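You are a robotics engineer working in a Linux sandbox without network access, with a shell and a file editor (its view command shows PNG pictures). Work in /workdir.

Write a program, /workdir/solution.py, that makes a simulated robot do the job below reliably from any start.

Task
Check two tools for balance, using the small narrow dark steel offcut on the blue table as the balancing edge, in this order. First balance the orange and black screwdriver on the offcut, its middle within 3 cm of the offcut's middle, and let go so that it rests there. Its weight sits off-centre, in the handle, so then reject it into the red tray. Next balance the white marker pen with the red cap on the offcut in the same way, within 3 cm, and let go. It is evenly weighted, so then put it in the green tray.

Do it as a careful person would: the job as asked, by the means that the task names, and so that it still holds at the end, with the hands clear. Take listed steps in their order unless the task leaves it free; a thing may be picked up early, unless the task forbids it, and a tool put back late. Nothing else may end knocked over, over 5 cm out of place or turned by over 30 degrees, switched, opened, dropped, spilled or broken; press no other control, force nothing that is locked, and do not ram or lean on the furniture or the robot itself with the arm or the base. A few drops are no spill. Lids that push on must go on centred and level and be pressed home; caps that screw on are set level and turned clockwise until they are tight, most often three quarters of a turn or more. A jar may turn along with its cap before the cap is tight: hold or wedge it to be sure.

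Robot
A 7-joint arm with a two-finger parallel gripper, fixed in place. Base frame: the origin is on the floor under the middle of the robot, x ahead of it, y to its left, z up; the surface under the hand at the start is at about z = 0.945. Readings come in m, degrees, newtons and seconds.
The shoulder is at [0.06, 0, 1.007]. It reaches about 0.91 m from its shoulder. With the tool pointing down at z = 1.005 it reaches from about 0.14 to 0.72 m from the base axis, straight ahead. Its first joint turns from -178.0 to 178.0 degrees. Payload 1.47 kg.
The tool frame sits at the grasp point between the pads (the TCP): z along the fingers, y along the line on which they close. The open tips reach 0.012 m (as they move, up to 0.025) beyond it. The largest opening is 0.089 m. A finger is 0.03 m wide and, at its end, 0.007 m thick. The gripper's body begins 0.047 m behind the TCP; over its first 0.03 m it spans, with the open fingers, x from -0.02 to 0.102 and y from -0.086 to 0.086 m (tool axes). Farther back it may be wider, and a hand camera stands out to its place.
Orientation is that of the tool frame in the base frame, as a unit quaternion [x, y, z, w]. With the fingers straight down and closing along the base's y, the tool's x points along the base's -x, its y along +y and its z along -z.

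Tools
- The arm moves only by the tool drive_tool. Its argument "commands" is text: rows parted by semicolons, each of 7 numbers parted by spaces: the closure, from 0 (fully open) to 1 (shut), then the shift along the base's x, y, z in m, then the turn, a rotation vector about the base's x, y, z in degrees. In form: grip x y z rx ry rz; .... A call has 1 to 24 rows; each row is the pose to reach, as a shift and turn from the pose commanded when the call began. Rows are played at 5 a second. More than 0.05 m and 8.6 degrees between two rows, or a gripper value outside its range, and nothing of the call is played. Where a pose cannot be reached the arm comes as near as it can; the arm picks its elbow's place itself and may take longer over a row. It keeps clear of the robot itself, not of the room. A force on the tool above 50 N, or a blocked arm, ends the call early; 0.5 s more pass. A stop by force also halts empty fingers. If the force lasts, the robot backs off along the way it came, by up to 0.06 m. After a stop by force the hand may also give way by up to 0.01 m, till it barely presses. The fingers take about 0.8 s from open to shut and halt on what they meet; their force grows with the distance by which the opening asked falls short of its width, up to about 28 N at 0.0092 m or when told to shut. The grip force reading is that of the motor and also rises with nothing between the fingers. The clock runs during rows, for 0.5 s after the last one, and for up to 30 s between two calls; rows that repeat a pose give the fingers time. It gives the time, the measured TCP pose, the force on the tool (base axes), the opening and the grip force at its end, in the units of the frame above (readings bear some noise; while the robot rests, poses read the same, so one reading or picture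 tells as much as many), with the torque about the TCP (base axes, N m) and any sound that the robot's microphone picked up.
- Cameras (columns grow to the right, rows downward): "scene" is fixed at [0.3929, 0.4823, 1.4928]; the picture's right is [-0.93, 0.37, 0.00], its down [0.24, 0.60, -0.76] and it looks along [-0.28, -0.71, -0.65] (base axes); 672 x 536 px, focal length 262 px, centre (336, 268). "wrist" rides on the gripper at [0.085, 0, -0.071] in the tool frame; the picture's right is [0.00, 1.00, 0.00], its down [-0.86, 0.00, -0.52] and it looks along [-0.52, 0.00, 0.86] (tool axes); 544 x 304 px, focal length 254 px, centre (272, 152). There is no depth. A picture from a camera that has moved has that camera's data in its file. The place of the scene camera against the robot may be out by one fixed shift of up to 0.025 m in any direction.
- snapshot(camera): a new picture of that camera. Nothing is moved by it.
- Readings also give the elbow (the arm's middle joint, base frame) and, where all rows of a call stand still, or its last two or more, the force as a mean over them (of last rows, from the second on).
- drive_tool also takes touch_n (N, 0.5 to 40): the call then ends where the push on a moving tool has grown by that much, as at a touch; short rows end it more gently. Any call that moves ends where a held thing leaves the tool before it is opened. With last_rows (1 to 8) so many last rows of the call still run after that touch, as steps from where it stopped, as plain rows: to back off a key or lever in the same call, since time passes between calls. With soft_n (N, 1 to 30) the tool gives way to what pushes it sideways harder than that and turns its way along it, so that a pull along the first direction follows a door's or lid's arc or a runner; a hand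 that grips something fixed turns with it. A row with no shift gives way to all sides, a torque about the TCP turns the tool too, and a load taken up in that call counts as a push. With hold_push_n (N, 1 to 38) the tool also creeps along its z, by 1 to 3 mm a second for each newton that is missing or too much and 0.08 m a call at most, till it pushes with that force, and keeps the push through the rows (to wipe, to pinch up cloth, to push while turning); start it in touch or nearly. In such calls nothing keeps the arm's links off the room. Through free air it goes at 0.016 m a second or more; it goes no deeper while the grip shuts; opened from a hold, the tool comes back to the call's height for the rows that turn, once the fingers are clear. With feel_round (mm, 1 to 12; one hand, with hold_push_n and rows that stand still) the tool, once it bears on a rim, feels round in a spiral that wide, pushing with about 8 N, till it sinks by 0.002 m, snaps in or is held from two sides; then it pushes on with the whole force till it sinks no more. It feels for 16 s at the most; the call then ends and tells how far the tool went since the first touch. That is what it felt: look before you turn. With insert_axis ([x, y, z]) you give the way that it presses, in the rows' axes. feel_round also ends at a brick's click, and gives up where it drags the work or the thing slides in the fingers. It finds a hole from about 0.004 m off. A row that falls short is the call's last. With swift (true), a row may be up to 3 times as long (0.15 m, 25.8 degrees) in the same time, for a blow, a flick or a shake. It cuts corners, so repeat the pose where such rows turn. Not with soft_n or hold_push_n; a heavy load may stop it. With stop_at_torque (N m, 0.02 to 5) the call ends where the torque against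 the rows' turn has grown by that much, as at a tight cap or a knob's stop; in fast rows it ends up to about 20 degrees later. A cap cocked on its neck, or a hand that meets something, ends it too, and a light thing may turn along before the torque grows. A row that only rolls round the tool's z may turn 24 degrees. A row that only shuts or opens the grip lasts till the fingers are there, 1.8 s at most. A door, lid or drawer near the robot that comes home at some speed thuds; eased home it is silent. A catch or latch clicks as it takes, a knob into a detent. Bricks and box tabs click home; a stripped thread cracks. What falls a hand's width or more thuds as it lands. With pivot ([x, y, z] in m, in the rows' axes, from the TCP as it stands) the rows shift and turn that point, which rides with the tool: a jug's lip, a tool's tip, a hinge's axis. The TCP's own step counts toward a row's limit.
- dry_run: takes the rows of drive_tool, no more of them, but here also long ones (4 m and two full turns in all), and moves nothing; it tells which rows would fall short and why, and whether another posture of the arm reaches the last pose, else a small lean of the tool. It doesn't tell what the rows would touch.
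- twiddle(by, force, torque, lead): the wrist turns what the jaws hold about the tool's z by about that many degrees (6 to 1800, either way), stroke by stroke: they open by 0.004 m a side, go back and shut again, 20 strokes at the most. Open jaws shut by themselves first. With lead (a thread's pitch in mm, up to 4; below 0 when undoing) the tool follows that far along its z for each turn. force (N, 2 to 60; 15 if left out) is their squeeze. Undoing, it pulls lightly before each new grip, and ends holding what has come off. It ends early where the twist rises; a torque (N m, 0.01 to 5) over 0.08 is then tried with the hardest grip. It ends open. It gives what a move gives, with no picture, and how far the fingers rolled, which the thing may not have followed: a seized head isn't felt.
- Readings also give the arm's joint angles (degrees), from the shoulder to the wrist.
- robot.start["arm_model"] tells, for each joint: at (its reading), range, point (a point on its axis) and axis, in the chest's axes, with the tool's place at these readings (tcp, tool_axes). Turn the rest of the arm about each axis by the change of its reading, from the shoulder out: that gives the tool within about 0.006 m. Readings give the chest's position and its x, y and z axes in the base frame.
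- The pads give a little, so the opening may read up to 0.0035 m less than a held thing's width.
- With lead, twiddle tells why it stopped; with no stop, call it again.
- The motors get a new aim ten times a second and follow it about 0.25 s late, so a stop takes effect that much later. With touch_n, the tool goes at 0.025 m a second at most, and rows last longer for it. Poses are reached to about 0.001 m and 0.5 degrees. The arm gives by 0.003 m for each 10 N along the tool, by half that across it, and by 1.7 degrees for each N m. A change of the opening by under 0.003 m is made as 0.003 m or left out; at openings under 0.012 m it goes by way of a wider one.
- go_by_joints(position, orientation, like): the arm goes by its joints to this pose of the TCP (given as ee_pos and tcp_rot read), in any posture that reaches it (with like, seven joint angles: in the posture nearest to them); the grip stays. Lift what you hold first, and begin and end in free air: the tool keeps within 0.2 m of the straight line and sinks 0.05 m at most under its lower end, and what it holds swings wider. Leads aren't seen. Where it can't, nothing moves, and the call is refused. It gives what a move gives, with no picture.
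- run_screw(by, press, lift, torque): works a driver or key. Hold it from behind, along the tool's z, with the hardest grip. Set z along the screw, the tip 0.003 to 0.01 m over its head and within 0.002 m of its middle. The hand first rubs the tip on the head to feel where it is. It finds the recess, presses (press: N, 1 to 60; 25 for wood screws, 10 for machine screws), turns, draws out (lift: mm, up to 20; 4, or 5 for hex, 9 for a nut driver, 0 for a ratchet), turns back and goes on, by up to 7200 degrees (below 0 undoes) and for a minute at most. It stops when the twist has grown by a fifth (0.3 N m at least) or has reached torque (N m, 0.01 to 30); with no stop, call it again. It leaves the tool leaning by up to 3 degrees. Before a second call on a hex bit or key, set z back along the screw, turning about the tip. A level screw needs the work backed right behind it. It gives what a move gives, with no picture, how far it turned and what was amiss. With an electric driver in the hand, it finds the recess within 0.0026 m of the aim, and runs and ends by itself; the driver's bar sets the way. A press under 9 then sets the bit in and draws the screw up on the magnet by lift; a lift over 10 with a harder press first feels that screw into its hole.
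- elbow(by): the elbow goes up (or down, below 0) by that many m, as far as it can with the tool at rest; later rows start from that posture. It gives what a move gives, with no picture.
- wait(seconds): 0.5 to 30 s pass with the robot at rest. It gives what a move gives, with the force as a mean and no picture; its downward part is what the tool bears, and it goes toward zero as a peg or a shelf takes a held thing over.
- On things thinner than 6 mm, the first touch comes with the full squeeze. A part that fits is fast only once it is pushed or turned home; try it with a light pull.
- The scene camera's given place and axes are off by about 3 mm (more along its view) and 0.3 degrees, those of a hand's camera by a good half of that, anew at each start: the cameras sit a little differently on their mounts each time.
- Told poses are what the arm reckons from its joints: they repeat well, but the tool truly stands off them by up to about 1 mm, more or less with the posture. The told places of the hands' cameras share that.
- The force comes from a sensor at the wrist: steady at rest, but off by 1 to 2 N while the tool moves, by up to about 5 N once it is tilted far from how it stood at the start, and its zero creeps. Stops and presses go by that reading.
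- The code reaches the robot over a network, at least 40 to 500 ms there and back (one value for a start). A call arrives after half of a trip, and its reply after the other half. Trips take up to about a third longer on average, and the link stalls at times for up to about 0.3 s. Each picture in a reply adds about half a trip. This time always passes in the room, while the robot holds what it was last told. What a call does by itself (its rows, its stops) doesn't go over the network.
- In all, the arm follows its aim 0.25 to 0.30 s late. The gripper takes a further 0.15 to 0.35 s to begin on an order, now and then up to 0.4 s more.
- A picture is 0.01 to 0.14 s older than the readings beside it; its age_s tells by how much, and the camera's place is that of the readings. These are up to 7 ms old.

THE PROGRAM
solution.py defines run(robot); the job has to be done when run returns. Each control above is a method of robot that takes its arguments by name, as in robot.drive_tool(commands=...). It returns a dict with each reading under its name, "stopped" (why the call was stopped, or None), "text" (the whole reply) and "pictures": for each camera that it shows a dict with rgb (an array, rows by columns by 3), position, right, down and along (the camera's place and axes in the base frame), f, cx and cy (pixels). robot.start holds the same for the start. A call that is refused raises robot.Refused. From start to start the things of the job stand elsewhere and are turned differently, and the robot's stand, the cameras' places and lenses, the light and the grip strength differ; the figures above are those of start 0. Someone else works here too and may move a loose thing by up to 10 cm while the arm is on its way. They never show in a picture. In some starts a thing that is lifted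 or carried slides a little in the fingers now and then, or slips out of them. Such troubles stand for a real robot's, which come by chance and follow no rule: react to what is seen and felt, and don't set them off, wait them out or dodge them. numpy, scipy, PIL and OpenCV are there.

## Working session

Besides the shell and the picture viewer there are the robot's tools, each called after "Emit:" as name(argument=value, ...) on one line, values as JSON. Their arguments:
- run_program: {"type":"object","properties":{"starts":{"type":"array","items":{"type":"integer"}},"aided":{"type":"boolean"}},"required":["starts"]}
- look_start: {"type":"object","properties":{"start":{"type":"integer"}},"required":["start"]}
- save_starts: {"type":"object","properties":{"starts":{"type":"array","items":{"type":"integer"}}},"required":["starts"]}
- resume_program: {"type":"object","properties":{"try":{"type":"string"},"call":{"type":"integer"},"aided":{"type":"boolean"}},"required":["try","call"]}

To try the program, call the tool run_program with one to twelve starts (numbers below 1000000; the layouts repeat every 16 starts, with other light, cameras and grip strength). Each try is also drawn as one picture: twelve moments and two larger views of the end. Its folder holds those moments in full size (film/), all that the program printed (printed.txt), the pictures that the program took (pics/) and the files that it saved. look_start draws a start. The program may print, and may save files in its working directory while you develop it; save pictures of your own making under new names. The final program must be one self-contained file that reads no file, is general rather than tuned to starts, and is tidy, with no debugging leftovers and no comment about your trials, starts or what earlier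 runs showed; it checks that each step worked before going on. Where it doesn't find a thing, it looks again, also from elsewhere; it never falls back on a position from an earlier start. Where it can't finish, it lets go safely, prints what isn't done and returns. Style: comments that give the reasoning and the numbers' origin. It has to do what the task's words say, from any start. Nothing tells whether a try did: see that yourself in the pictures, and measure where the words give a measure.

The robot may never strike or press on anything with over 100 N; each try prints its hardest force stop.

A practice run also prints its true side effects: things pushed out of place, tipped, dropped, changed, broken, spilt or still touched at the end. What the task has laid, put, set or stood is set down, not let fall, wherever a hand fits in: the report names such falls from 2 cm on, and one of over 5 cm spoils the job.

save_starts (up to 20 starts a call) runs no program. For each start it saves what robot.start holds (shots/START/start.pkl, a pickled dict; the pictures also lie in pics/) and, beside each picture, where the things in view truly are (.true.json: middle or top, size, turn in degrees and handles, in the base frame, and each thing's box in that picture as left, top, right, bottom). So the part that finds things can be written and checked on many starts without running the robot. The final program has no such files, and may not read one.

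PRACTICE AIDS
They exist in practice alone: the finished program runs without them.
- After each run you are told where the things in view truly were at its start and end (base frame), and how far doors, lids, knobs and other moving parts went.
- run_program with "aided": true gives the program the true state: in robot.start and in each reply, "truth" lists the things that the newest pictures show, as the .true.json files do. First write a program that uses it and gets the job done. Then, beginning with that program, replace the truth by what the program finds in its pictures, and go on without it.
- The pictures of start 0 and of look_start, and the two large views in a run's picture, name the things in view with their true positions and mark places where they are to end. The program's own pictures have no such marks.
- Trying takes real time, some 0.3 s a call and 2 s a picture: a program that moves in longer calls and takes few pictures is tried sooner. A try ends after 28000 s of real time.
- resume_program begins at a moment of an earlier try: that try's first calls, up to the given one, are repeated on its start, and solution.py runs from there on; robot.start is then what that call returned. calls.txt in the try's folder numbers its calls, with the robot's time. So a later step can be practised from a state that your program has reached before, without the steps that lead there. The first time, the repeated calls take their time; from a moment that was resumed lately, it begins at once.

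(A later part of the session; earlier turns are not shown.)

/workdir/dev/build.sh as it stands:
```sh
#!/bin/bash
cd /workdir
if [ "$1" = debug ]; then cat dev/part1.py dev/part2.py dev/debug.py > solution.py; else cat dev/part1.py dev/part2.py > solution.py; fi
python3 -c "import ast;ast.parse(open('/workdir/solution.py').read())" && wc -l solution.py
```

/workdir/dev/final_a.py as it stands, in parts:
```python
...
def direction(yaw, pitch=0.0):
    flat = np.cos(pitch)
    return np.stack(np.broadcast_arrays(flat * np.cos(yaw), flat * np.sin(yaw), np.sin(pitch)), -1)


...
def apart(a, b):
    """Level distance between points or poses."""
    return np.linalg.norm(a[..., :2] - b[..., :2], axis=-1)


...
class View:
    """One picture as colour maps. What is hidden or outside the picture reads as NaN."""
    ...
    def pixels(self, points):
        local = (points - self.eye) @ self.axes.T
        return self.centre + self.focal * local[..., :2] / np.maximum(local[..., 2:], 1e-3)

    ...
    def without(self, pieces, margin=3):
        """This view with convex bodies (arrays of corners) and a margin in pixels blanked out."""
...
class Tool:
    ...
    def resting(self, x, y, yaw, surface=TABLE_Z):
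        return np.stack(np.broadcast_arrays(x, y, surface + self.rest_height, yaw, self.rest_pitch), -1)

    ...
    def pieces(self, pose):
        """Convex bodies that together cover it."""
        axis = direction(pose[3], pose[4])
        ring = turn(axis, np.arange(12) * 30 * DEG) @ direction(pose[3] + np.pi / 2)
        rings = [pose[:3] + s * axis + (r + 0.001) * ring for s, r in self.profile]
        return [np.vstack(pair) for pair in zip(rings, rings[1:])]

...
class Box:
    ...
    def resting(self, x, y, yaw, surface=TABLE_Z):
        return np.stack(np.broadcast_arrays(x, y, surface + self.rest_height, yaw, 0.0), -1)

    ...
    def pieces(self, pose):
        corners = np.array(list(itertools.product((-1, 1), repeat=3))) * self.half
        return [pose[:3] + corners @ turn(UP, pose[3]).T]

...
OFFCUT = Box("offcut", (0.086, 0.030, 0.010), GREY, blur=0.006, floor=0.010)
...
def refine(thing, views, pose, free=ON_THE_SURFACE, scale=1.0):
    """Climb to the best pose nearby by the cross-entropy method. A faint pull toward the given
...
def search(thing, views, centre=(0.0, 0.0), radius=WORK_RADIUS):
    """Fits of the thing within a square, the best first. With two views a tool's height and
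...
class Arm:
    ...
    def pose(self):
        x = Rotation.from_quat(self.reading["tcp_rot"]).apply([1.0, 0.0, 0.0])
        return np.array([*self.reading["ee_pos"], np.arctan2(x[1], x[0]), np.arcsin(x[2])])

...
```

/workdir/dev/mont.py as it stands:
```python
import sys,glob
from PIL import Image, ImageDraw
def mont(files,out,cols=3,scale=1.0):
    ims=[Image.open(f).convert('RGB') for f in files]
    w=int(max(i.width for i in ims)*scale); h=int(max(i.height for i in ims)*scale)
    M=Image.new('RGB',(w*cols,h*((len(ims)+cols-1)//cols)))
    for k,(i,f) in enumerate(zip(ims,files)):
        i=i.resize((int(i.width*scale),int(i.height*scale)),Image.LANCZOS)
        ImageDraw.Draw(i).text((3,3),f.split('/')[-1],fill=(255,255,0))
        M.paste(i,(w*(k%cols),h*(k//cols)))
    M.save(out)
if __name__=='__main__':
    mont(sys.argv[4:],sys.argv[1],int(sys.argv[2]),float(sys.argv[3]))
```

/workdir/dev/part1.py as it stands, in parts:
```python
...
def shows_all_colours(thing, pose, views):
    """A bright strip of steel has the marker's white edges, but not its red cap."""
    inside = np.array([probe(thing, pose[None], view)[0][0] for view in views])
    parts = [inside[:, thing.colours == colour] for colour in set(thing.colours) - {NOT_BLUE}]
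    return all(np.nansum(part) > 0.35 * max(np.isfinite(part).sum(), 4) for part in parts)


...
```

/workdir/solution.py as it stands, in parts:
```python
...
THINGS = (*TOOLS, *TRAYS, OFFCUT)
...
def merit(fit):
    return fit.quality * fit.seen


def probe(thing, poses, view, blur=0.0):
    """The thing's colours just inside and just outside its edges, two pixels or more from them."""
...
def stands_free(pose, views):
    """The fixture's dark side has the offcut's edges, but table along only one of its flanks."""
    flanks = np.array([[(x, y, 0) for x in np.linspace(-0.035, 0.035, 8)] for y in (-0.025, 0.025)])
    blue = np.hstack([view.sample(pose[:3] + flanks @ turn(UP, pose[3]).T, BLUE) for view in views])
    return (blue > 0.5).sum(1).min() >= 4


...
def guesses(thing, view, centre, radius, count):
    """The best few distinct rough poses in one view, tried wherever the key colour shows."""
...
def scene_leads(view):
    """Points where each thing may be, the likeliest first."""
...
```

```bash
cd /workdir; cat > dev/balance.py <<'EOF'
"""Montage and independent measure of the two balance moments of unaided tries."""
import sys,glob,json,re,os
import numpy as np, cv2
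from PIL import Image, ImageDraw
sys.path.insert(0,'/workdir')
import importlib.util
spec=importlib.util.spec_from_file_location('sol','/workdir/dev/final_a.py'); S=importlib.util.module_from_spec(spec); spec.loader.exec_module(S)
def load(f):
    p=json.load(open(f[:-4]+'.json')); p['rgb']=np.array(Image.open(f).convert('RGB')); return p
tiles=[]
for d in sorted(glob.glob(sys.argv[1]),key=lambda d:int(d.split('start')[1])):
    calls=[l.split() for l in open(d+'/calls.txt') if l[:1].isdigit()]
    snaps=[i for i,c in enumerate(calls) if 'snapshot' in c]
    files=sorted(f for f in glob.glob(d+'/pics/*.png') if not os.path.basename(f).startswith('000'))
    assert len(files)==len(snaps),(d,len(files),len(snaps))
    waits=[i for i,c in enumerate(calls) if 'wait' in c]
    line=d[5:]+' waits %d'%len(waits)
    for w,tool in zip(waits[::2],S.TOOLS):
        fs=[f for i,f in zip(snaps,files) if i>w][:2]
        ps=[load(f) for f in fs]; vs=[S.View(p) for p in ps]
        c=vs[0].eye+vs[0].axes[2]*(S.TABLE_Z-vs[0].eye[2])/vs[0].axes[2][2]
        t=S.search(tool,vs,c,0.15)[0]
        rest=[v.without(tool.pieces(t.pose)) for v in vs]
        o=max((S.refine(S.OFFCUT,rest,S.OFFCUT.resting(t.pose[0]+dx,t.pose[1]+dy,y)) for y in np.arange(0,180,20)*S.DEG for dx,dy in ((0,0),tuple(tool.balance_at*S.direction(t.pose[3])[:2]))),key=S.merit)
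        line+=' | %s: level off %.0f mm, 3D %.0f, z %.3f pitch %.1f q %.2f/%.2f'%(tool.name[:6],1e3*S.apart(t.pose,o.pose),1e3*np.linalg.norm(t.pose[:3]-o.pose[:3]),t.pose[2],t.pose[4]/S.DEG,t.quality,o.quality)
        u,v=vs[0].pixels(t.pose[:3]); u=int(np.clip(u,130,ps[0]['rgb'].shape[1]-130)); v=int(np.clip(v,110,ps[0]['rgb'].shape[0]-110))
        im=Image.fromarray(ps[0]['rgb'][v-110:v+110,u-130:u+130]); ImageDraw.Draw(im).text((3,3),d.split('_')[1],fill='yellow'); tiles.append(im)
    print(line,flush=True)
W=6; M=Image.new('RGB',(260*W,220*((len(tiles)+W-1)//W)))
for k,t in enumerate(tiles): M.paste(t,(260*(k%W),220*(k//W)))
M.save(sys.argv[2])
EOF
python3 dev/balance.py 'runs/035_*' /tmp/bal35.png; ls runs/035_start98/pics/*.png | wc -l;  ls runs/035_start98/pics/*scene.png runs/035_start100/pics/*scene.png
```

```text
035_start92 waits 4 | screwd: level off 15 mm, 3D 20, z 0.963 pitch -4.6 q 0.77/0.88 | marker: level off 2 mm, 3D 12, z 0.961 pitch -0.5 q 0.91/0.85
035_start93 waits 4 | screwd: level off 12 mm, 3D 21, z 0.967 pitch -3.2 q 0.77/0.85 | marker: level off 1 mm, 3D 13, z 0.963 pitch 0.8 q 0.92/0.93
035_start94 waits 4 | screwd: level off 13 mm, 3D 22, z 0.968 pitch -2.8 q 0.72/0.86 | marker: level off 1 mm, 3D 14, z 0.964 pitch 0.5 q 0.86/0.88
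035_start95 waits 4 | screwd: level off 14 mm, 3D 22, z 0.967 pitch -4.8 q 0.65/0.65 | marker: level off 2 mm, 3D 14, z 0.964 pitch 0.0 q 0.82/0.64
035_start96 waits 4 | screwd: level off 12 mm, 3D 20, z 0.966 pitch -3.2 q 0.72/0.84 | marker: level off 0 mm, 3D 14, z 0.964 pitch 0.3 q 0.90/0.86
035_start97 waits 4 | screwd: level off 14 mm, 3D 22, z 0.967 pitch -2.9 q 0.70/0.85 | marker: level off 2 mm, 3D 13, z 0.963 pitch 0.1 q 0.92/0.85
035_start98 waits 4 | screwd: level off 12 mm, 3D 21, z 0.967 pitch -3.6 q 0.77/0.89 | marker: level off 2 mm, 3D 12, z 0.962 pitch -0.2 q 0.92/0.91
035_start99 waits 4 | screwd: level off 12 mm, 3D 19, z 0.965 pitch -3.2 q 0.76/0.85 | marker: level off 1 mm, 3D 9, z 0.959 pitch -0.3 q 0.90/0.76
035_start100 waits 4 | screwd: level off 14 mm, 3D 20, z 0.964 pitch -3.2 q 0.69/0.78 | marker: level off 1 mm, 3D 10, z 0.960 pitch -0.4 q 0.91/0.71
035_start101 waits 4 | screwd: level off 12 mm, 3D 23, z 0.969 pitch -3.4 q 0.75/0.87 | marker: level off 1 mm, 3D 16, z 0.966 pitch -0.2 q 0.91/0.86
035_start102 waits 4 | screwd: level off 14 mm, 3D 21, z 0.965 pitch -3.2 q 0.77/0.88 | marker: level off 1 mm, 3D 13, z 0.963 pitch 0.5 q 0.92/0.86
035_start103 waits 4 | screwd: level off 11 mm, 3D 21, z 0.968 pitch -3.9 q 0.74/0.83 | marker: level off 1 mm, 3D 15, z 0.965 pitch -0.2 q 0.92/0.83
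72
runs/035_start100/pics/000_scene.png
runs/035_start100/pics/022_scene.png
runs/035_start98/pics/000_scene.png
runs/035_start98/pics/027_scene.png
```

View /tmp/bal35.png

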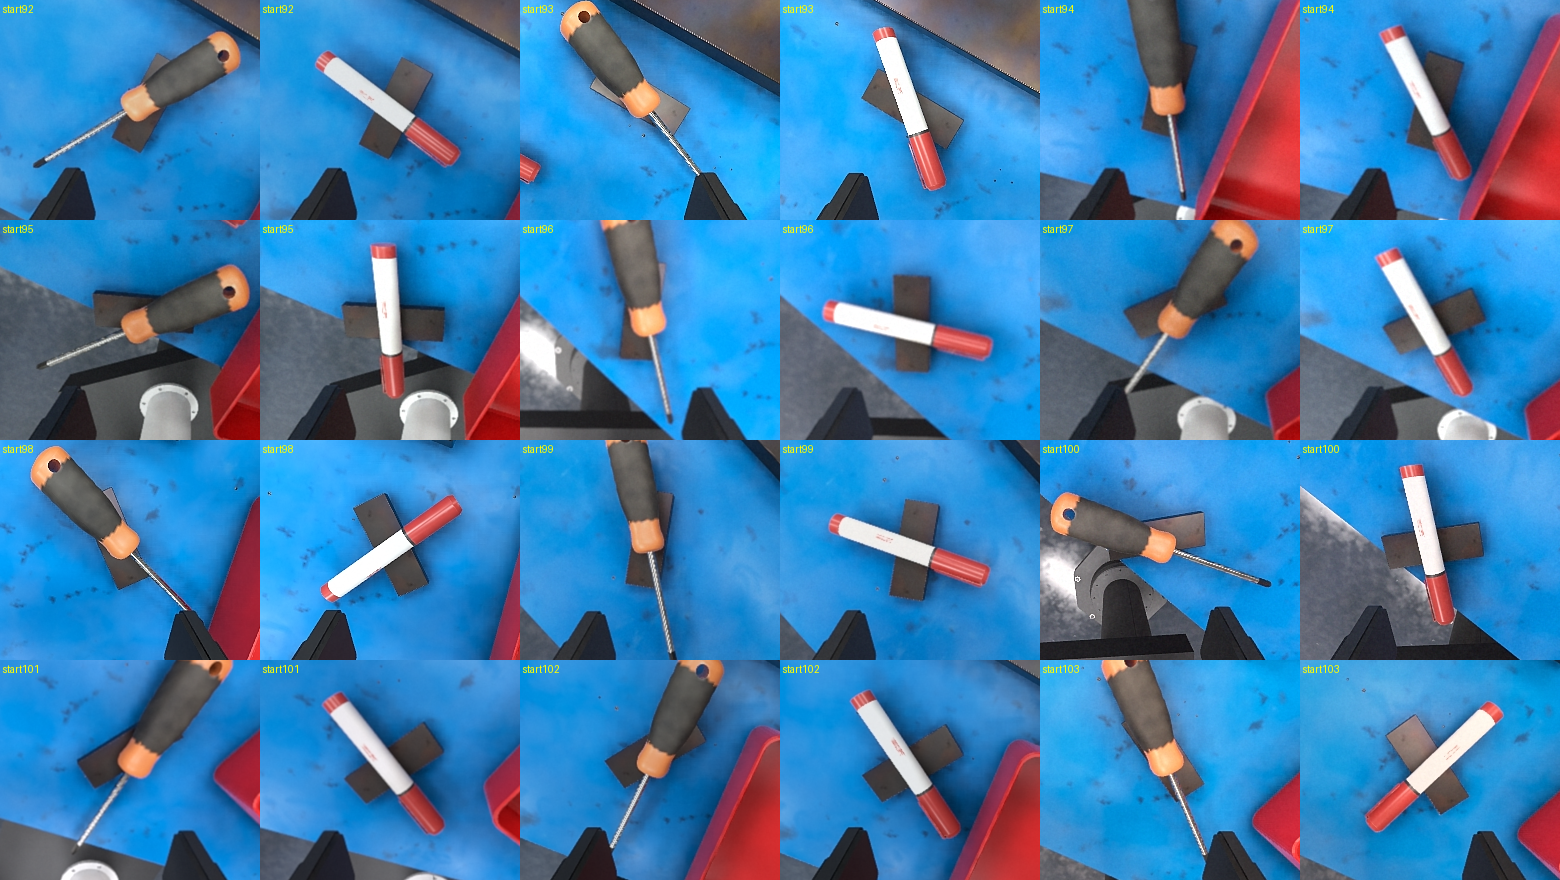

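```bash
cd /workdir; cat > /tmp/sl.py <<'EOF'
import sys,glob,json
import numpy as np
from PIL import Image, ImageDraw
import importlib.util
spec=importlib.util.spec_from_file_location('sol','/workdir/solution.py'); S=importlib.util.module_from_spec(spec); spec.loader.exec_module(S)
np.set_printoptions(precision=3,suppress=True)
def load(f):
    p=json.load(open(f[:-4]+'.json')); p['rgb']=np.array(Image.open(f).convert('RGB')); return p
ims=[]
for f in sys.argv[1:]:
    p=load(f); v=S.View(p); im=Image.fromarray(p['rgb']).resize((1344,1072),Image.LANCZOS); d=ImageDraw.Draw(im)
    print(f)
    for th in S.THINGS:
        fits=S.search(th,[v])
        print('  ',th.name,[(tuple(np.round(x.pose[:2],3).tolist()),round(x.pose[3]/S.DEG),round(float(x.quality),2),round(float(x.seen),2)) for x in fits])
        fits=[x for x in fits if S.merit(x)>0.2]
        for k,x in enumerate(fits):
            u=2*(v.pixels(x.pose[:3])-1); d.text(tuple(u+[6,0]),th.name[:3]+str(k),fill='yellow'); d.ellipse([*(u-2),*(u+2)],fill='yellow')
        if fits: v=v.without(th.pieces(fits[0].pose),margin=1)
    ims.append(im.crop((250,250,1050,850)))
M=Image.new('RGB',(1600,600*((len(ims)+1)//2)))
for k,i in enumerate(ims): M.paste(i,(800*(k%2),600*(k//2)))
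M.save('/tmp/m.png')
EOF
python3 /tmp/sl.py runs/035_start98/pics/000_scene.png runs/035_start100/pics/000_scene.png; sed -n 1,75p runs/035_start98/calls.txt | awk '{printf "%s:%s:%s ", $1,$2,substr($4,1,5)}'
```

```text
runs/035_start98/pics/000_scene.png
   screwdriver [((0.727, -0.402), 351, 0.24, 1.0)]
   marker pen [((0.583, 0.053), 225, 0.73, 1.0)]
   red tray [((0.273, -0.31), 144, 0.98, 1.0), ((0.273, -0.31), 144, 0.98, 1.0), ((0.232, -0.279), 143, 0.52, 1.0)]
   green tray [((0.526, -0.537), 147, 0.93, 0.73), ((0.526, -0.537), 148, 0.93, 0.73), ((0.445, -0.437), 110, 0.14, 0.66)]
   offcut [((0.461, -0.181), -1, 0.84, 1.0), ((0.798, 0.248), 50, 0.81, 1.0), ((0.777, -0.458), 44, 0.58, 0.94)]
runs/035_start100/pics/000_scene.png
   screwdriver [((0.722, 0.195), 225, 0.51, 1.0), ((0.57, -0.319), 349, 0.27, 1.0)]
   marker pen [((0.655, -0.095), 226, 0.73, 1.0)]
   red tray [((0.249, -0.336), 132, 0.94, 1.0), ((0.248, -0.336), 132, 0.93, 1.0), ((0.204, -0.285), 132, 0.42, 1.0)]
   green tray [((0.57, -0.614), 154, 0.7, 0.77), ((0.637, -0.644), 149, 0.42, 0.59), ((0.472, -0.57), -19, 0.24, 1.0)]
   offcut [((0.311, -0.617), 135, 0.71, 1.0), ((0.336, -0.642), 135, 0.7, 1.0), ((0.282, -0.589), 136, 0.68, 1.0)]
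1:5.8:drive 2:7.0:drive 3:11.0:go_by 4:12.8:drive 5:13.3:snaps 6:15.2:drive 7:15.7:snaps 8:19.6:drive 9:20.1:snaps 10:21.9:drive 11:22.4:snaps 12:27.0:drive 13:27.4:snaps 14:29.2:drive 15:29.8:snaps 16:33.9:drive 17:34.4:snaps 18:36.2:drive 19:36.8:snaps 20:42.2:drive 21:42.8:snaps 22:49.9:drive 23:50.3:snaps 24:52.0:drive 25:52.7:snaps 26:57.4:drive 27:57.8:snaps 28:60.4:drive 29:60.8:snaps 30:65.7:drive 31:66.1:snaps 32:68.0:drive 33:68.5:snaps 34:73.0:drive 35:73.6:snaps 36:75.5:drive 37:76.0:snaps 38:80.1:drive 39:80.6:snaps 40:82.5:drive 41:83.0:snaps 42:86.9:drive 43:87.5:snaps 44:89.5:drive 45:89.9:snaps 46:94.0:drive 47:94.5:snaps 48:96.4:drive 49:96.9:snaps 50:100.6:drive 51:101.0:snaps 52:102.9:drive 53:103.5:snaps 54:107.2:drive 55:107.6:snaps 56:109.5:drive 57:110.0:snaps 58:113.1:drive 59:115.2:drive 60:118.8:drive 61:119.2:snaps 62:122.4:drive 63:124.3:drive 64:124.8:snaps 65:126.8:drive 66:127.4:snaps 67:131.2:drive 68:134.5:drive 69:137.1:drive 70:137.6:snaps 71:139.0:drive 72:141.3:drive 73:144.4:drive 74:146.2:drive 75:148.3:drive 
```

View /tmp/m.png

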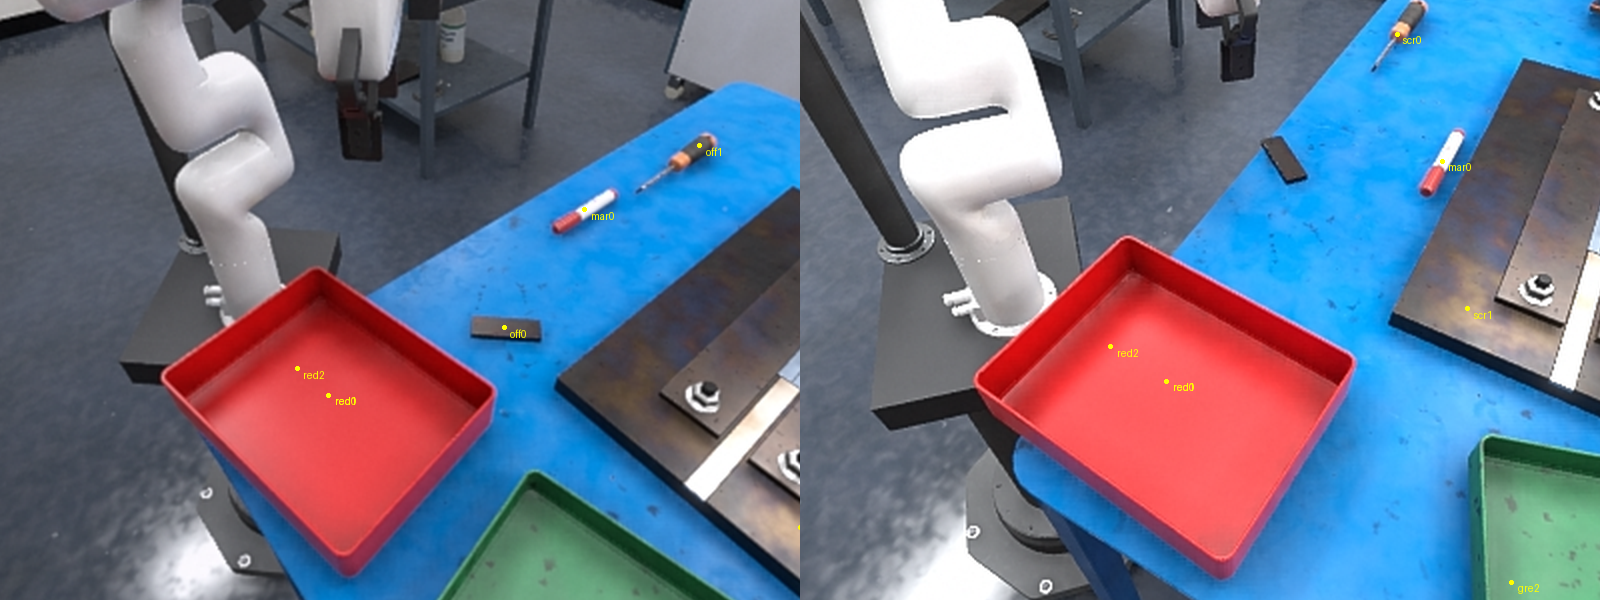

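```bash
cd /workdir; ls shots | wc -l; ls shots | tr '\n' ' '; ls shots/0 shots/0/pics; cat shots/0/pics/*scene*.true.json | head -c 600; nproc
```

```text
19
0 1 10 11 12 13 14 15 16 17 18 19 2 3 4 5 7 8 9 shots/0:
pics
start.pkl

shots/0/pics:
000_scene.json
000_scene.png
000_scene.true.json
000_wrist.json
000_wrist.png
000_wrist.true.json
{"time_s": 0.0, "things": [{"name": "cross screwdriver", "centre": [0.479, -0.154, 0.96], "size": [0.204, 0.034, 0.031], "yaw": -135.0, "tilt": 0, "foot_top_z": [0.945, 0.976], "handles": [[0.519, -0.114, 0.96]], "box": [197, 270, 249, 315]}, {"name": "steel offcut", "centre": [0.453, 0.006, 0.95], "size": [0.086, 0.03, 0.01], "yaw": -2.0, "tilt": 0, "foot_top_z": [0.945, 0.955], "box": [225, 319, 261, 340]}, {"name": "red scrap tray", "centre": [0.246, -0.338, 0.975], "size": [0.28, 0.22, 0.06], "yaw": 29.0, "tilt": 0, "foot_top_z": [0.945, 1.005], "box": [237, 206, 334, 272]}, {"name": "mark2
```

Emit:
save_starts(starts=[84,98,100,82,114,116,130,132,146,148,162,164,178,180,194,196])

```text
shots/84: start.pkl, pics/000_scene.true.json, pics/000_wrist.true.json
shots/98: start.pkl, pics/000_scene.true.json, pics/000_wrist.true.json
shots/100: start.pkl, pics/000_scene.true.json, pics/000_wrist.true.json
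shots/82: start.pkl, pics/000_scene.true.json, pics/000_wrist.true.json
shots/114: start.pkl, pics/000_scene.true.json, pics/000_wrist.true.json
shots/116: start.pkl, pics/000_scene.true.json, pics/000_wrist.true.json
shots/130: start.pkl, pics/000_scene.true.json, pics/000_wrist.true.json
shots/132: start.pkl, pics/000_scene.true.json, pics/000_wrist.true.json
shots/146: start.pkl, pics/000_scene.true.json, pics/000_wrist.true.json
shots/148: start.pkl, pics/000_scene.true.json, pics/000_wrist.true.json
shots/162: start.pkl, pics/000_scene.true.json, pics/000_wrist.true.json
shots/164: start.pkl, pics/000_scene.true.json, pics/000_wrist.true.json
shots/178: start.pkl, pics/000_scene.true.json, pics/000_wrist.true.json
shots/180: start.pkl, pics/000_scene.true.json, pics/000_wrist.true.json
shots/194: start.pkl, pics/000_scene.true.json, pics/000_wrist.true.json
shots/196: start.pkl, pics/000_scene.true.json, pics/000_wrist.true.json
```

```bash
cd /workdir; cat > dev/leads.py <<'EOF'
import sys,glob,json,re,time
import numpy as np
from PIL import Image
import importlib.util
from multiprocessing import Pool
spec=importlib.util.spec_from_file_location('sol',sys.argv[1]); S=importlib.util.module_from_spec(spec); spec.loader.exec_module(S)
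N={'cross screwdriver':S.SCREWDRIVER,'marker pen':S.MARKER,'steel offcut':S.OFFCUT,'red scrap tray':S.RED_TRAY,'green finished work tray':S.GREEN_TRAY}
truth={}
for f in glob.glob('shots/*/pics/000_scene.true.json'):
    k=int(f.split('/')[1])%16
    for t in json.load(open(f))['things']:
        if t['name'] in N: truth.setdefault(k,{})[N[t['name']].name]=np.array(t['centre'])
truth[6]={'screwdriver':np.array([0.656,0.243,0]),'offcut':np.array([0.44,-0.123,0]),'red tray':np.array([0.265,-0.25,0]),'marker pen':np.array([0.7,0.05,0]),'green tray':np.array([0.506,-0.523,0])}
files={}
for f in glob.glob('runs/*/pics/000_scene.png'): files[int(re.search(r'start(\d+)',f).group(1))]=f
for f in glob.glob('shots/*/pics/000_scene.png'): files[int(f.split('/')[1])]=f
def one(k):
    f=files[k]; p=json.load(open(f[:-4]+'.json')); p['rgb']=np.array(Image.open(f).convert('RGB'))
    t=time.process_time(); L=S.scene_leads(S.View(p)); t=time.process_time()-t
    out=[]
    for th,pts in L.items():
        if th.name not in truth[k%16]: continue
        r=[i for i,q in enumerate(pts) if S.apart(q,truth[k%16][th.name])<0.07]
        if not r or r[0]: out.append((th.name,r[0] if r else 'miss',len(pts)))
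    return k,out,t
if __name__=='__main__':
    R=Pool(4).map(one,sorted(files))
    for k,o,t in R:
        if o: print(k,k%16,o)
    print(len(R),'starts; cpu max %.1f'%max(t for _,_,t in R))
EOF
time python3 dev/leads.py solution.py
```

```text
14 14 [('offcut', 'miss', 3)]
46 14 [('offcut', 'miss', 3)]
84 4 [('screwdriver', 'miss', 0), ('offcut', 2, 3)]
86 6 [('offcut', 'miss', 3)]
98 2 [('screwdriver', 'miss', 1)]
100 4 [('offcut', 'miss', 3)]
162 2 [('screwdriver', 'miss', 0)]
82 starts; cpu max 9.9
real	3m16.658s
user	6m11.557s
sys	0m10.440s
```

```bash
cd /workdir; cat > /tmp/dbg.py <<'EOF'
import sys,json,numpy as np
from PIL import Image
import importlib.util
spec=importlib.util.spec_from_file_location('sol','/workdir/solution.py'); S=importlib.util.module_from_spec(spec); spec.loader.exec_module(S)
np.set_printoptions(precision=3,suppress=True)
def load(f):
    p=json.load(open(f[:-4]+'.json')); p['rgb']=np.array(Image.open(f).convert('RGB')); return p
for k in (84,98,162):
    v=S.View(load(f'shots/{k}/pics/000_scene.png')); th=S.SCREWDRIVER
    for g in S.guesses(th,v,(0,0),1.0,8):
        f=S.refine(th,[v],g); ins=S.probe(th,f.pose[None],v)[0][0]
        print(k,f.pose[:2],round(f.pose[3]/S.DEG),'q %.2f'%f.quality,'orange %.2f grey %.2f'%(np.nanmean(ins[th.colours==S.ORANGE]),np.nanmean(ins[th.colours==S.GREY])))
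import glob
for k in (14,46,86,100,84):
    v=S.View(load(sorted(glob.glob(f'runs/*_start{k}/pics/000_scene.png'))[-1]))
    for th in S.THINGS[:-1]:
        fits=[x for x in S.search(th,[v]) if S.merit(x)>0.2]
        if fits: v=v.without(th.pieces(fits[0].pose),margin=1)
    th=S.OFFCUT
    for g in S.guesses(th,v,(0,0),1.0,8):
        f=S.refine(th,[v],g)
        print(k,f.pose[:2],round(f.pose[3]/S.DEG),'q %.2f seen %.2f'%(f.quality,f.seen),S.stands_free(f.pose,[v]))
EOF
python3 /tmp/dbg.py
```

```text
84 [0.726 0.194] 225 q 0.47 orange 0.33 grey 0.83
84 [0.745 0.216] 51 q 0.25 orange 0.38 grey 0.28
84 [ 0.571 -0.327] 341 q 0.18 orange 0.17 grey 0.93
98 [0.741 0.181] 225 q 0.51 orange 0.35 grey 0.84
98 [ 0.727 -0.402] 351 q 0.24 orange 0.35 grey 0.91
98 [ 0.793 -0.447] 37 q 0.28 orange 0.21 grey 0.85
98 [0.761 0.2  ] 41 q 0.23 orange 0.39 grey 0.23
98 [ 0.659 -0.315] 50 q 0.20 orange 0.15 grey 0.83
98 [ 0.779 -0.426] 64 q 0.22 orange 0.33 grey 0.76
98 [ 0.705 -0.395] 152 q 0.24 orange 0.59 grey 0.80
162 [0.734 0.163] 224 q 0.49 orange 0.35 grey 0.85
162 [ 0.721 -0.413] 349 q 0.23 orange 0.32 grey 0.90
162 [0.75  0.184] 57 q 0.25 orange 0.40 grey 0.26
162 [ 0.776 -0.438] 60 q 0.22 orange 0.34 grey 0.77
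162 [ 0.761 -0.469] 220 q 0.21 orange 0.23 grey 0.96
162 [ 0.79  -0.467] 323 q 0.20 orange 0.55 grey 0.73
162 [ 0.7   -0.406] 152 q 0.21 orange 0.55 grey 0.79
14 [0.664 0.215] 44 q 0.73 seen 1.00 True
14 [ 0.222 -0.519] 134 q 0.69 seen 1.00 True
14 [ 0.25  -0.547] 134 q 0.67 seen 1.00 True
14 [ 0.2   -0.496] 135 q 0.66 seen 1.00 True
14 [ 0.279 -0.576] 134 q 0.61 seen 1.00 True
14 [ 0.312 -0.609] 133 q 0.59 seen 1.00 False
14 [0.751 0.266] 37 q 0.56 seen 1.00 True
14 [ 0.341 -0.637] 139 q 0.52 seen 1.00 False
46 [0.733 0.284] 51 q 0.62 seen 1.00 True
46 [ 0.262 -0.579] 135 q 0.51 seen 1.00 True
46 [ 0.213 -0.531] 136 q 0.47 seen 1.00 False
46 [0.715 0.262] 48 q 0.59 seen 1.00 True
46 [ 0.48 -0.29] 135 q 0.59 seen 1.00 False
46 [0.752 0.313] 62 q 0.56 seen 1.00 False
46 [0.642 0.18 ] 62 q 0.51 seen 1.00 False
46 [ 0.286 -0.603] 133 q 0.62 seen 0.75 True
86 [ 0.486 -0.281] 135 q 0.60 seen 1.00 False
86 [ 0.523 -0.824] 139 q 0.47 seen 1.00 False
86 [0.811 0.086] 39 q 0.48 seen 1.00 False
86 [ 0.485 -0.242] 47 q 0.47 seen 1.00 False
86 [ 0.121 -0.429] 134 q 0.39 seen 1.00 False
86 [ 0.324 -0.629] 134 q 0.41 seen 1.00 False
86 [0.853 0.091] 151 q 0.45 seen 1.00 False
86 [ 0.383 -0.688] 134 q 0.40 seen 1.00 False
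100 [ 0.311 -0.617] 135 q 0.71 seen 1.00 True
100 [ 0.282 -0.589] 136 q 0.68 seen 1.00 True
100 [ 0.336 -0.642] 135 q 0.70 seen 1.00 True
100 [ 0.46  -0.034] 97 q 0.69 seen 1.00 True
100 [ 0.254 -0.562] 136 q 0.63 seen 1.00 True
100 [ 0.229 -0.537] 135 q 0.57 seen 1.00 True
100 [ 0.353 -0.659] 136 q 0.72 seen 0.84 True
100 [ 0.529 -0.286] 47 q 0.47 seen 1.00 False
84 [0.786 0.257] 49 q 0.82 seen 1.00 True
84 [ 0.462 -0.035] 97 q 0.70 seen 1.00 True
84 [0.781 0.25 ] 47 q 0.78 seen 1.00 True
84 [0.862 0.04 ] 41 q 0.49 seen 1.00 False
84 [ 0.532 -0.327] 135 q 0.51 seen 1.00 False
84 [ 0.532 -0.287] 47 q 0.46 seen 1.00 False
84 [0.907 0.042] 138 q 0.49 seen 1.00 False
84 [ 0.332 -0.637] 137 q 0.44 seen 1.00 False
```

```bash
cd /workdir; python3 - <<'EOF'
s=open('dev/part1.py').read()
def rep(a,b):
    global s
    assert s.count(a)==1,(a,s.count(a))
    s=s.replace(a,b)
rep('''    """A bright strip of steel has the marker's white edges, but not its red cap."""
''','''    """A bright strip of steel has the marker's white edges, but not its red cap. Less is asked of
    the scene camera's lone view, where a band of colour may be only three pixels wide."""
    least = 0.35 if len(views) > 1 else 0.25
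''')
rep("np.nansum(part) > 0.35 * max(","np.nansum(part) > least * max(")
open('dev/part1.py','w').write(s)
EOF
dev/build.sh; grep -n "search(" solution.py; python3 dev/leads.py solution.py; cp solution.py dev/final_b.py
```

```text
1125 solution.py
437:def search(thing, views, centre=(0.0, 0.0), radius=WORK_RADIUS):
535:        fits = search(thing, views, centre, LOOK_RADIUS)
911:        fits = [fit for fit in search(thing, [view]) if merit(fit) > 0.2]
14 14 [('offcut', 'miss', 3)]
46 14 [('offcut', 'miss', 3)]
86 6 [('offcut', 'miss', 3)]
100 4 [('offcut', 'miss', 3)]
82 starts; cpu max 8.2
```

Emit:
run_program(starts=[200,201,202,203,204,205,206,207,208,209,210,211])

```text
start 200: the program ran to its end; ended at 232 s after 151 calls; force stops 0; side effects: none; picture: runs/037_start200/film.png
truly, at the start (base frame, m): cross screwdriver middle [0.778, -0.017, 0.96], turned -135.0 degrees; steel offcut middle [0.578, -0.194, 0.95], turned -69.0 degrees; red scrap tray middle [0.27, -0.389, 0.975], turned -44.0 degrees; marker pen middle [0.636, 0.032, 0.954], turned -135.0 degrees; green finished work tray middle [0.506, -0.619, 0.965], turned -32.0 degrees; flange nut middle [0.634, -0.393, 0.99], turned -135.0 degrees
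truly, at the end (base frame, m): cross screwdriver middle [0.267, -0.387, 0.964], turned -84.0 degrees; steel offcut middle [0.578, -0.194, 0.95], turned -69.0 degrees; red scrap tray middle [0.27, -0.389, 0.975], turned -44.0 degrees; marker pen middle [0.479, -0.602, 0.958], turned 128.0 degrees; green finished work tray middle [0.506, -0.619, 0.965], turned -32.0 degrees; flange nut middle [0.634, -0.393, 0.99], turned -135.0 degrees; flange nut middle [0.704, -0.464, 0.99], turned -135.0 degrees; clamp bar middle [0.767, -0.26, 0.978], turned -135.0 degrees
truly, parts that move: cover glass drawer slides from 0 (shut) to 82 (open) mm: -0 at the start, -0 to -0 on the way, -0 at the end

start 201: the program ran to its end; ended at 297 s after 171 calls; force stops 0; side effects: none; picture: runs/037_start201/film.png
truly, at the start (base frame, m): cross screwdriver middle [0.774, 0.066, 0.96], turned -135.0 degrees; steel offcut middle [0.45, -0.095, 0.95], turned 173.0 degrees; red scrap tray middle [0.296, -0.289, 0.975], turned 40.0 degrees; marker pen middle [0.638, 0.013, 0.954], turned -135.0 degrees; green finished work tray middle [0.508, -0.539, 0.965], turned 151.0 degrees; flange nut middle [0.634, -0.322, 0.99], turned -135.0 degrees
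truly, at the end (base frame, m): cross screwdriver middle [0.293, -0.289, 0.964], turned 170.0 degrees; steel offcut middle [0.45, -0.095, 0.95], turned 173.0 degrees; red scrap tray middle [0.296, -0.289, 0.975], turned 40.0 degrees; marker pen middle [0.478, -0.522, 0.958], turned -69.0 degrees; green finished work tray middle [0.508, -0.539, 0.965], turned 151.0 degrees; flange nut middle [0.634, -0.322, 0.99], turned -135.0 degrees; flange nut middle [0.704, -0.393, 0.99], turned -135.0 degrees
truly, parts that move: cover glass drawer slides from 0 (shut) to 82 (open) mm: -0 at the start, -0 to -0 on the way, -0 at the end
screwdriver to offcut: the screwdriver has moved

start 202: the program ran to its end; ended at 278 s after 153 calls; force stops 0; side effects: none; picture: runs/037_start202/film.png
truly, at the start (base frame, m): cross screwdriver middle [0.513, -0.143, 0.96], turned -135.0 degrees; steel offcut middle [0.373, -0.417, 0.95], turned -133.0 degrees; red scrap tray middle [0.258, -0.329, 0.975], turned -135.0 degrees; marker pen middle [0.631, 0.045, 0.954], turned -135.0 degrees; green finished work tray middle [0.477, -0.643, 0.965], turned -134.0 degrees; flange nut middle [0.563, -0.393, 0.99], turned -135.0 degrees
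truly, at the end (base frame, m): cross screwdriver middle [0.26, -0.329, 0.964], turned 34.0 degrees; steel offcut middle [0.373, -0.417, 0.95], turned -133.0 degrees; red scrap tray middle [0.258, -0.329, 0.975], turned -135.0 degrees; marker pen middle [0.477, -0.646, 0.958], turned 126.0 degrees; green finished work tray middle [0.477, -0.643, 0.965], turned -134.0 degrees; flange nut middle [0.563, -0.393, 0.99], turned -135.0 degrees; flange nut middle [0.634, -0.464, 0.99], turned -135.0 degrees; clamp bar middle [0.696, -0.26, 0.978], turned -135.0 degrees; steel coupon middle [0.705, -0.269, 0.971], turned -135.0 degrees; steel clamping fixture middle [0.731, -0.295, 0.976], turned -135.0 degrees; steel coupon middle [0.758, -0.322, 0.971], turned -135.0 degrees; clamp bar middle [0.767, -0.331, 0.978], turned -135.0 degrees

start 203: the program ran to its end; ended at 339 s after 236 calls; force stops 0; side effects: none; picture: runs/037_start203/film.png
truly, at the start (base frame, m): cross screwdriver middle [0.638, 0.072, 0.96], turned -135.0 degrees; steel offcut middle [0.522, -0.103, 0.95], turned 75.0 degrees; red scrap tray middle [0.269, -0.339, 0.975], turned -135.0 degrees; marker pen middle [0.529, 0.026, 0.954], turned -135.0 degrees; green finished work tray middle [0.448, -0.558, 0.965], turned 51.0 degrees
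truly, at the end (base frame, m): cross screwdriver middle [0.267, -0.339, 0.957], turned 175.0 degrees; steel offcut middle [0.521, -0.103, 0.95], turned 74.0 degrees; red scrap tray middle [0.269, -0.339, 0.975], turned -135.0 degrees; marker pen middle [0.448, -0.556, 0.959], turned 131.0 degrees; green finished work tray middle [0.448, -0.558, 0.965], turned 51.0 degrees; flange nut middle [0.634, -0.322, 0.99], turned -135.0 degrees; flange nut middle [0.704, -0.393, 0.99], turned -135.0 degrees
screwdriver to offcut: the screwdriver slipped out of the fingers
screwdriver to offcut: the screwdriver slipped out of the fingers
screwdriver to red tray: the screwdriver slipped out of the fingers
marker pen to green tray: the marker pen has moved

start 204: the program ran to its end; ended at 229 s after 151 calls; force stops 0; side effects: none; picture: runs/037_start204/film.png
truly, at the start (base frame, m): cross screwdriver middle [0.498, 0.006, 0.96], turned -135.0 degrees; steel offcut middle [0.513, -0.143, 0.95], turned -46.0 degrees; red scrap tray middle [0.26, -0.286, 0.975], turned -132.0 degrees; marker pen middle [0.703, 0.222, 0.954], turned -135.0 degrees; green finished work tray middle [0.449, -0.562, 0.965], turned 136.0 degrees; flange nut middle [0.634, -0.322, 0.99], turned -135.0 degrees; flange nut middle [0.704, -0.393, 0.99], turned -135.0 degrees
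truly, at the end (base frame, m): cross screwdriver middle [0.26, -0.285, 0.964], turned 98.0 degrees; steel offcut middle [0.513, -0.144, 0.95], turned -46.0 degrees; red scrap tray middle [0.26, -0.286, 0.975], turned -132.0 degrees; marker pen middle [0.449, -0.56, 0.958], turned 126.0 degrees; green finished work tray middle [0.449, -0.562, 0.965], turned 136.0 degrees; flange nut middle [0.634, -0.322, 0.99], turned -135.0 degrees; flange nut middle [0.704, -0.393, 0.99], turned -135.0 degrees

start 205: the program ran to its end; ended at 301 s after 173 calls; force stops 0; side effects: none; picture: runs/037_start205/film.png
truly, at the start (base frame, m): cross screwdriver middle [0.825, 0.089, 0.96], turned -135.0 degrees; steel offcut middle [0.552, -0.143, 0.95], turned -137.0 degrees; red scrap tray middle [0.289, -0.303, 0.975], turned -52.0 degrees; marker pen middle [0.56, 0.013, 0.954], turned -135.0 degrees; green finished work tray middle [0.467, -0.563, 0.965], turned -39.0 degrees
truly, at the end (base frame, m): cross screwdriver middle [0.287, -0.3, 0.964], turned 156.0 degrees; steel offcut middle [0.552, -0.144, 0.95], turned -137.0 degrees; red scrap tray middle [0.289, -0.303, 0.975], turned -52.0 degrees; marker pen middle [0.442, -0.543, 0.958], turned 151.0 degrees; green finished work tray middle [0.467, -0.563, 0.965], turned -39.0 degrees; flange nut middle [0.634, -0.322, 0.99], turned -135.0 degrees
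truly, parts that move: cover glass drawer slides from 0 (shut) to 82 (open) mm: -0 at the start, -0 to -0 on the way, -0 at the end
screwdriver to offcut: the screwdriver slipped out of the fingers

start 206: the program ran to its end; ended at 236 s after 151 calls; force stops 0; side effects: none; picture: runs/037_start206/film.png
truly, at the start (base frame, m): cross screwdriver middle [0.662, 0.04, 0.96], turned -135.0 degrees; steel offcut middle [0.38, -0.159, 0.95], turned -45.0 degrees; red scrap tray middle [0.229, -0.291, 0.975], turned -138.0 degrees; marker pen middle [0.501, 0.057, 0.954], turned -135.0 degrees; green finished work tray middle [0.496, -0.548, 0.965], turned -131.0 degrees; clamp bar middle [0.731, -0.154, 0.978], turned -135.0 degrees; flange nut middle [0.598, -0.287, 0.99], turned -135.0 degrees; steel coupon middle [0.74, -0.163, 0.971], turned -135.0 degrees; steel clamping fixture middle [0.767, -0.189, 0.976], turned -135.0 degrees
truly, at the end (base frame, m): cross screwdriver middle [0.227, -0.289, 0.964], turned 92.0 degrees; red scrap tray middle [0.229, -0.291, 0.975], turned -138.0 degrees; marker pen middle [0.473, -0.527, 0.958], turned 89.0 degrees; green finished work tray middle [0.496, -0.548, 0.965], turned -131.0 degrees; flange nut middle [0.598, -0.287, 0.99], turned -135.0 degrees; flange nut middle [0.669, -0.358, 0.99], turned -135.0 degrees

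start 207: the program ran to its end; ended at 699 s after 380 calls; force stops 0; side effects: none; picture: runs/037_start207/film.png
truly, at the start (base frame, m): cross screwdriver middle [0.525, 0.024, 0.96], turned -135.0 degrees; steel offcut middle [0.357, -0.098, 0.95], turned -112.0 degrees; red scrap tray middle [0.244, -0.302, 0.975], turned -130.0 degrees; marker pen middle [0.454, -0.147, 0.954], turned -135.0 degrees; green finished work tray middle [0.512, -0.581, 0.965], turned -100.0 degrees; flange nut middle [0.634, -0.322, 0.99], turned -135.0 degrees
truly, at the end (base frame, m): cross screwdriver middle [0.525, 0.024, 0.96], turned -135.0 degrees; steel offcut middle [0.357, -0.098, 0.95], turned -112.0 degrees; red scrap tray middle [0.244, -0.302, 0.975], turned -130.0 degrees; marker pen middle [0.454, -0.147, 0.954], turned -135.0 degrees; green finished work tray middle [0.512, -0.581, 0.965], turned -100.0 degrees; flange nut middle [0.899, -0.056, 0.99], turned -135.0 degrees
screwdriver to offcut: the offcut is nowhere to be seen
screwdriver to offcut: the offcut is nowhere to be seen
screwdriver to offcut: the offcut is nowhere to be seen
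screwdriver to offcut: the offcut is nowhere to be seen
screwdriver to offcut: the offcut is nowhere to be seen
screwdriver to offcut: the offcut is nowhere to be seen
screwdriver to offcut: the offcut is nowhere to be seen
screwdriver to offcut: the offcut is nowhere to be seen
screwdriver to offcut: the offcut is nowhere to be seen
Not done: screwdriver to offcut, screwdriver to red tray, marker pen to offcut, marker pen to green tray

start 208: the program ran to its end; ended at 245 s after 152 calls; force stops 0; side effects: none; picture: runs/037_start208/film.png
truly, at the start (base frame, m): cross screwdriver middle [0.479, -0.154, 0.96], turned -135.0 degrees; steel offcut middle [0.453, 0.006, 0.95], turned -2.0 degrees; red scrap tray middle [0.246, -0.338, 0.975], turned 29.0 degrees; marker pen middle [0.658, 0.19, 0.954], turned -135.0 degrees; green finished work tray middle [0.497, -0.578, 0.965], turned -92.0 degrees
truly, at the end (base frame, m): cross screwdriver middle [0.246, -0.337, 0.964], turned 160.0 degrees; steel offcut middle [0.453, 0.007, 0.95], turned -2.0 degrees; red scrap tray middle [0.246, -0.338, 0.975], turned 29.0 degrees; marker pen middle [0.497, -0.578, 0.957], turned -62.0 degrees; green finished work tray middle [0.497, -0.578, 0.965], turned -92.0 degrees; flange nut middle [0.598, -0.287, 0.99], turned -135.0 degrees; flange nut middle [0.669, -0.358, 0.99], turned -135.0 degrees; clamp bar middle [0.731, -0.154, 0.978], turned -135.0 degrees; steel clamping fixture middle [0.767, -0.189, 0.976], turned -135.0 degrees

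start 209: the program ran to its end; ended at 249 s after 151 calls; force stops 0; side effects: none; picture: runs/037_start209/film.png
truly, at the start (base frame, m): cross screwdriver middle [0.706, 0.095, 0.96], turned -135.0 degrees; steel offcut middle [0.388, -0.078, 0.95], turned 100.0 degrees; red scrap tray middle [0.214, -0.302, 0.975], turned 33.0 degrees; marker pen middle [0.625, 0.116, 0.954], turned -135.0 degrees; green finished work tray middle [0.451, -0.492, 0.965], turned -39.0 degrees; flange nut middle [0.598, -0.287, 0.99], turned -135.0 degrees
truly, at the end (base frame, m): cross screwdriver middle [0.214, -0.301, 0.964], turned 83.0 degrees; steel offcut middle [0.388, -0.078, 0.95], turned 100.0 degrees; red scrap tray middle [0.214, -0.302, 0.975], turned 33.0 degrees; marker pen middle [0.451, -0.492, 0.958], turned 150.0 degrees; green finished work tray middle [0.451, -0.492, 0.965], turned -39.0 degrees; flange nut middle [0.598, -0.287, 0.99], turned -135.0 degrees; flange nut middle [0.669, -0.358, 0.99], turned -135.0 degrees; clamp bar middle [0.731, -0.154, 0.978], turned -135.0 degrees; steel clamping fixture middle [0.767, -0.189, 0.976], turned -135.0 degrees; clamp bar middle [0.802, -0.225, 0.978], turned -135.0 degrees
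truly, parts that move: cover glass drawer slides from 0 (shut) to 82 (open) mm: -0 at the start, -0 to -0 on the way, -0 at the end

start 210: the program ran to its end; ended at 284 s after 171 calls; force stops 0; side effects: none; picture: runs/037_start210/film.png
truly, at the start (base frame, m): cross screwdriver middle [0.747, 0.182, 0.96], turned -135.0 degrees; steel offcut middle [0.469, -0.182, 0.95], turned 0.0 degrees; red scrap tray middle [0.278, -0.315, 0.975], turned -36.0 degrees; marker pen middle [0.59, 0.055, 0.954], turned -135.0 degrees; green finished work tray middle [0.535, -0.539, 0.965], turned -33.0 degrees
truly, at the end (base frame, m): cross screwdriver middle [0.274, -0.315, 0.964], turned 154.0 degrees; steel offcut middle [0.469, -0.182, 0.95], turned 0.0 degrees; red scrap tray middle [0.278, -0.315, 0.975], turned -36.0 degrees; marker pen middle [0.532, -0.541, 0.958], turned -63.0 degrees; green finished work tray middle [0.535, -0.539, 0.965], turned -33.0 degrees; flange nut middle [0.669, -0.287, 0.99], turned -135.0 degrees; flange nut middle [0.74, -0.358, 0.99], turned -135.0 degrees; clamp bar middle [0.802, -0.154, 0.978], turned -135.0 degrees
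screwdriver to offcut: the screwdriver has moved

start 211: the program ran to its end; ended at 245 s after 153 calls; force stops 0; side effects: none; picture: runs/037_start211/film.png
truly, at the start (base frame, m): cross screwdriver middle [0.584, -0.151, 0.96], turned -135.0 degrees; steel offcut middle [0.636, 0.027, 0.95], turned -7.0 degrees; red scrap tray middle [0.269, -0.339, 0.975], turned -135.0 degrees; marker pen middle [0.466, -0.101, 0.954], turned -135.0 degrees; green finished work tray middle [0.504, -0.585, 0.965], turned -107.0 degrees; flange nut middle [0.634, -0.322, 0.99], turned -135.0 degrees; flange nut middle [0.704, -0.393, 0.99], turned -135.0 degrees; clamp bar middle [0.767, -0.189, 0.978], turned -135.0 degrees; steel coupon middle [0.775, -0.198, 0.971], turned -135.0 degrees; steel clamping fixture middle [0.802, -0.225, 0.976], turned -135.0 degrees; steel coupon middle [0.828, -0.251, 0.971], turned -135.0 degrees
truly, at the end (base frame, m): cross screwdriver middle [0.265, -0.34, 0.964], turned 175.0 degrees; steel offcut middle [0.637, 0.027, 0.95], turned -7.0 degrees; red scrap tray middle [0.269, -0.339, 0.975], turned -135.0 degrees; marker pen middle [0.503, -0.584, 0.958], turned 133.0 degrees; green finished work tray middle [0.504, -0.585, 0.965], turned -107.0 degrees; flange nut middle [0.634, -0.322, 0.99], turned -135.0 degrees; flange nut middle [0.704, -0.393, 0.99], turned -135.0 degrees; clamp bar middle [0.767, -0.189, 0.978], turned -135.0 degrees; steel coupon middle [0.775, -0.198, 0.971], turned -135.0 degrees
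```

```bash
cd /workdir; d=runs/037_start207; ls $d/pics/*.png | head -24 | xargs -n1 basename | tr '\n' ' '; python3 dev/mont.py /tmp/m.png 3 1 $(ls $d/pics/*wrist.png | sed -n '2,3p;6,12p'); python3 /tmp/sl.py $d/pics/000_scene.png >/tmp/o.txt; cp /tmp/m.png /tmp/m2.png; cat /tmp/o.txt;  python3 dev/mont.py /tmp/m.png 3 1 $(ls $d/pics/*wrist.png | sed -n '2,3p;6,12p')
```

```text
000_scene.png 000_wrist.png 007_wrist.png 009_wrist.png 012_wrist.png 014_wrist.png 017_wrist.png 019_wrist.png 022_scene.png 025_wrist.png 027_wrist.png 030_wrist.png 032_wrist.png 035_wrist.png 037_wrist.png 040_wrist.png 042_wrist.png 045_wrist.png 047_wrist.png 050_wrist.png 052_wrist.png 055_wrist.png 057_wrist.png 060_wrist.png runs/037_start207/pics/000_scene.png
   screwdriver [((0.527, 0.002), 225, 0.65, 1.0), ((0.603, 0.075), 43, 0.5, 1.0), ((0.68, -0.455), -3, 0.33, 1.0)]
   marker pen [((0.457, -0.167), 225, 0.79, 1.0), ((0.484, -0.14), 45, 0.62, 1.0)]
   red tray [((0.249, -0.316), 49, 0.92, 0.98), ((0.25, -0.316), 49, 0.92, 0.98), ((0.249, -0.316), 50, 0.92, 0.98)]
   green tray [((0.511, -0.594), 80, 0.99, 0.61), ((0.536, -0.579), -9, 0.75, 0.59), ((0.523, -0.521), 81, 0.37, 0.8)]
   offcut [((0.579, -0.383), 139, 0.67, 1.0), ((0.526, -0.331), 132, 0.54, 1.0), ((0.859, 0.042), 38, 0.51, 1.0)]
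```

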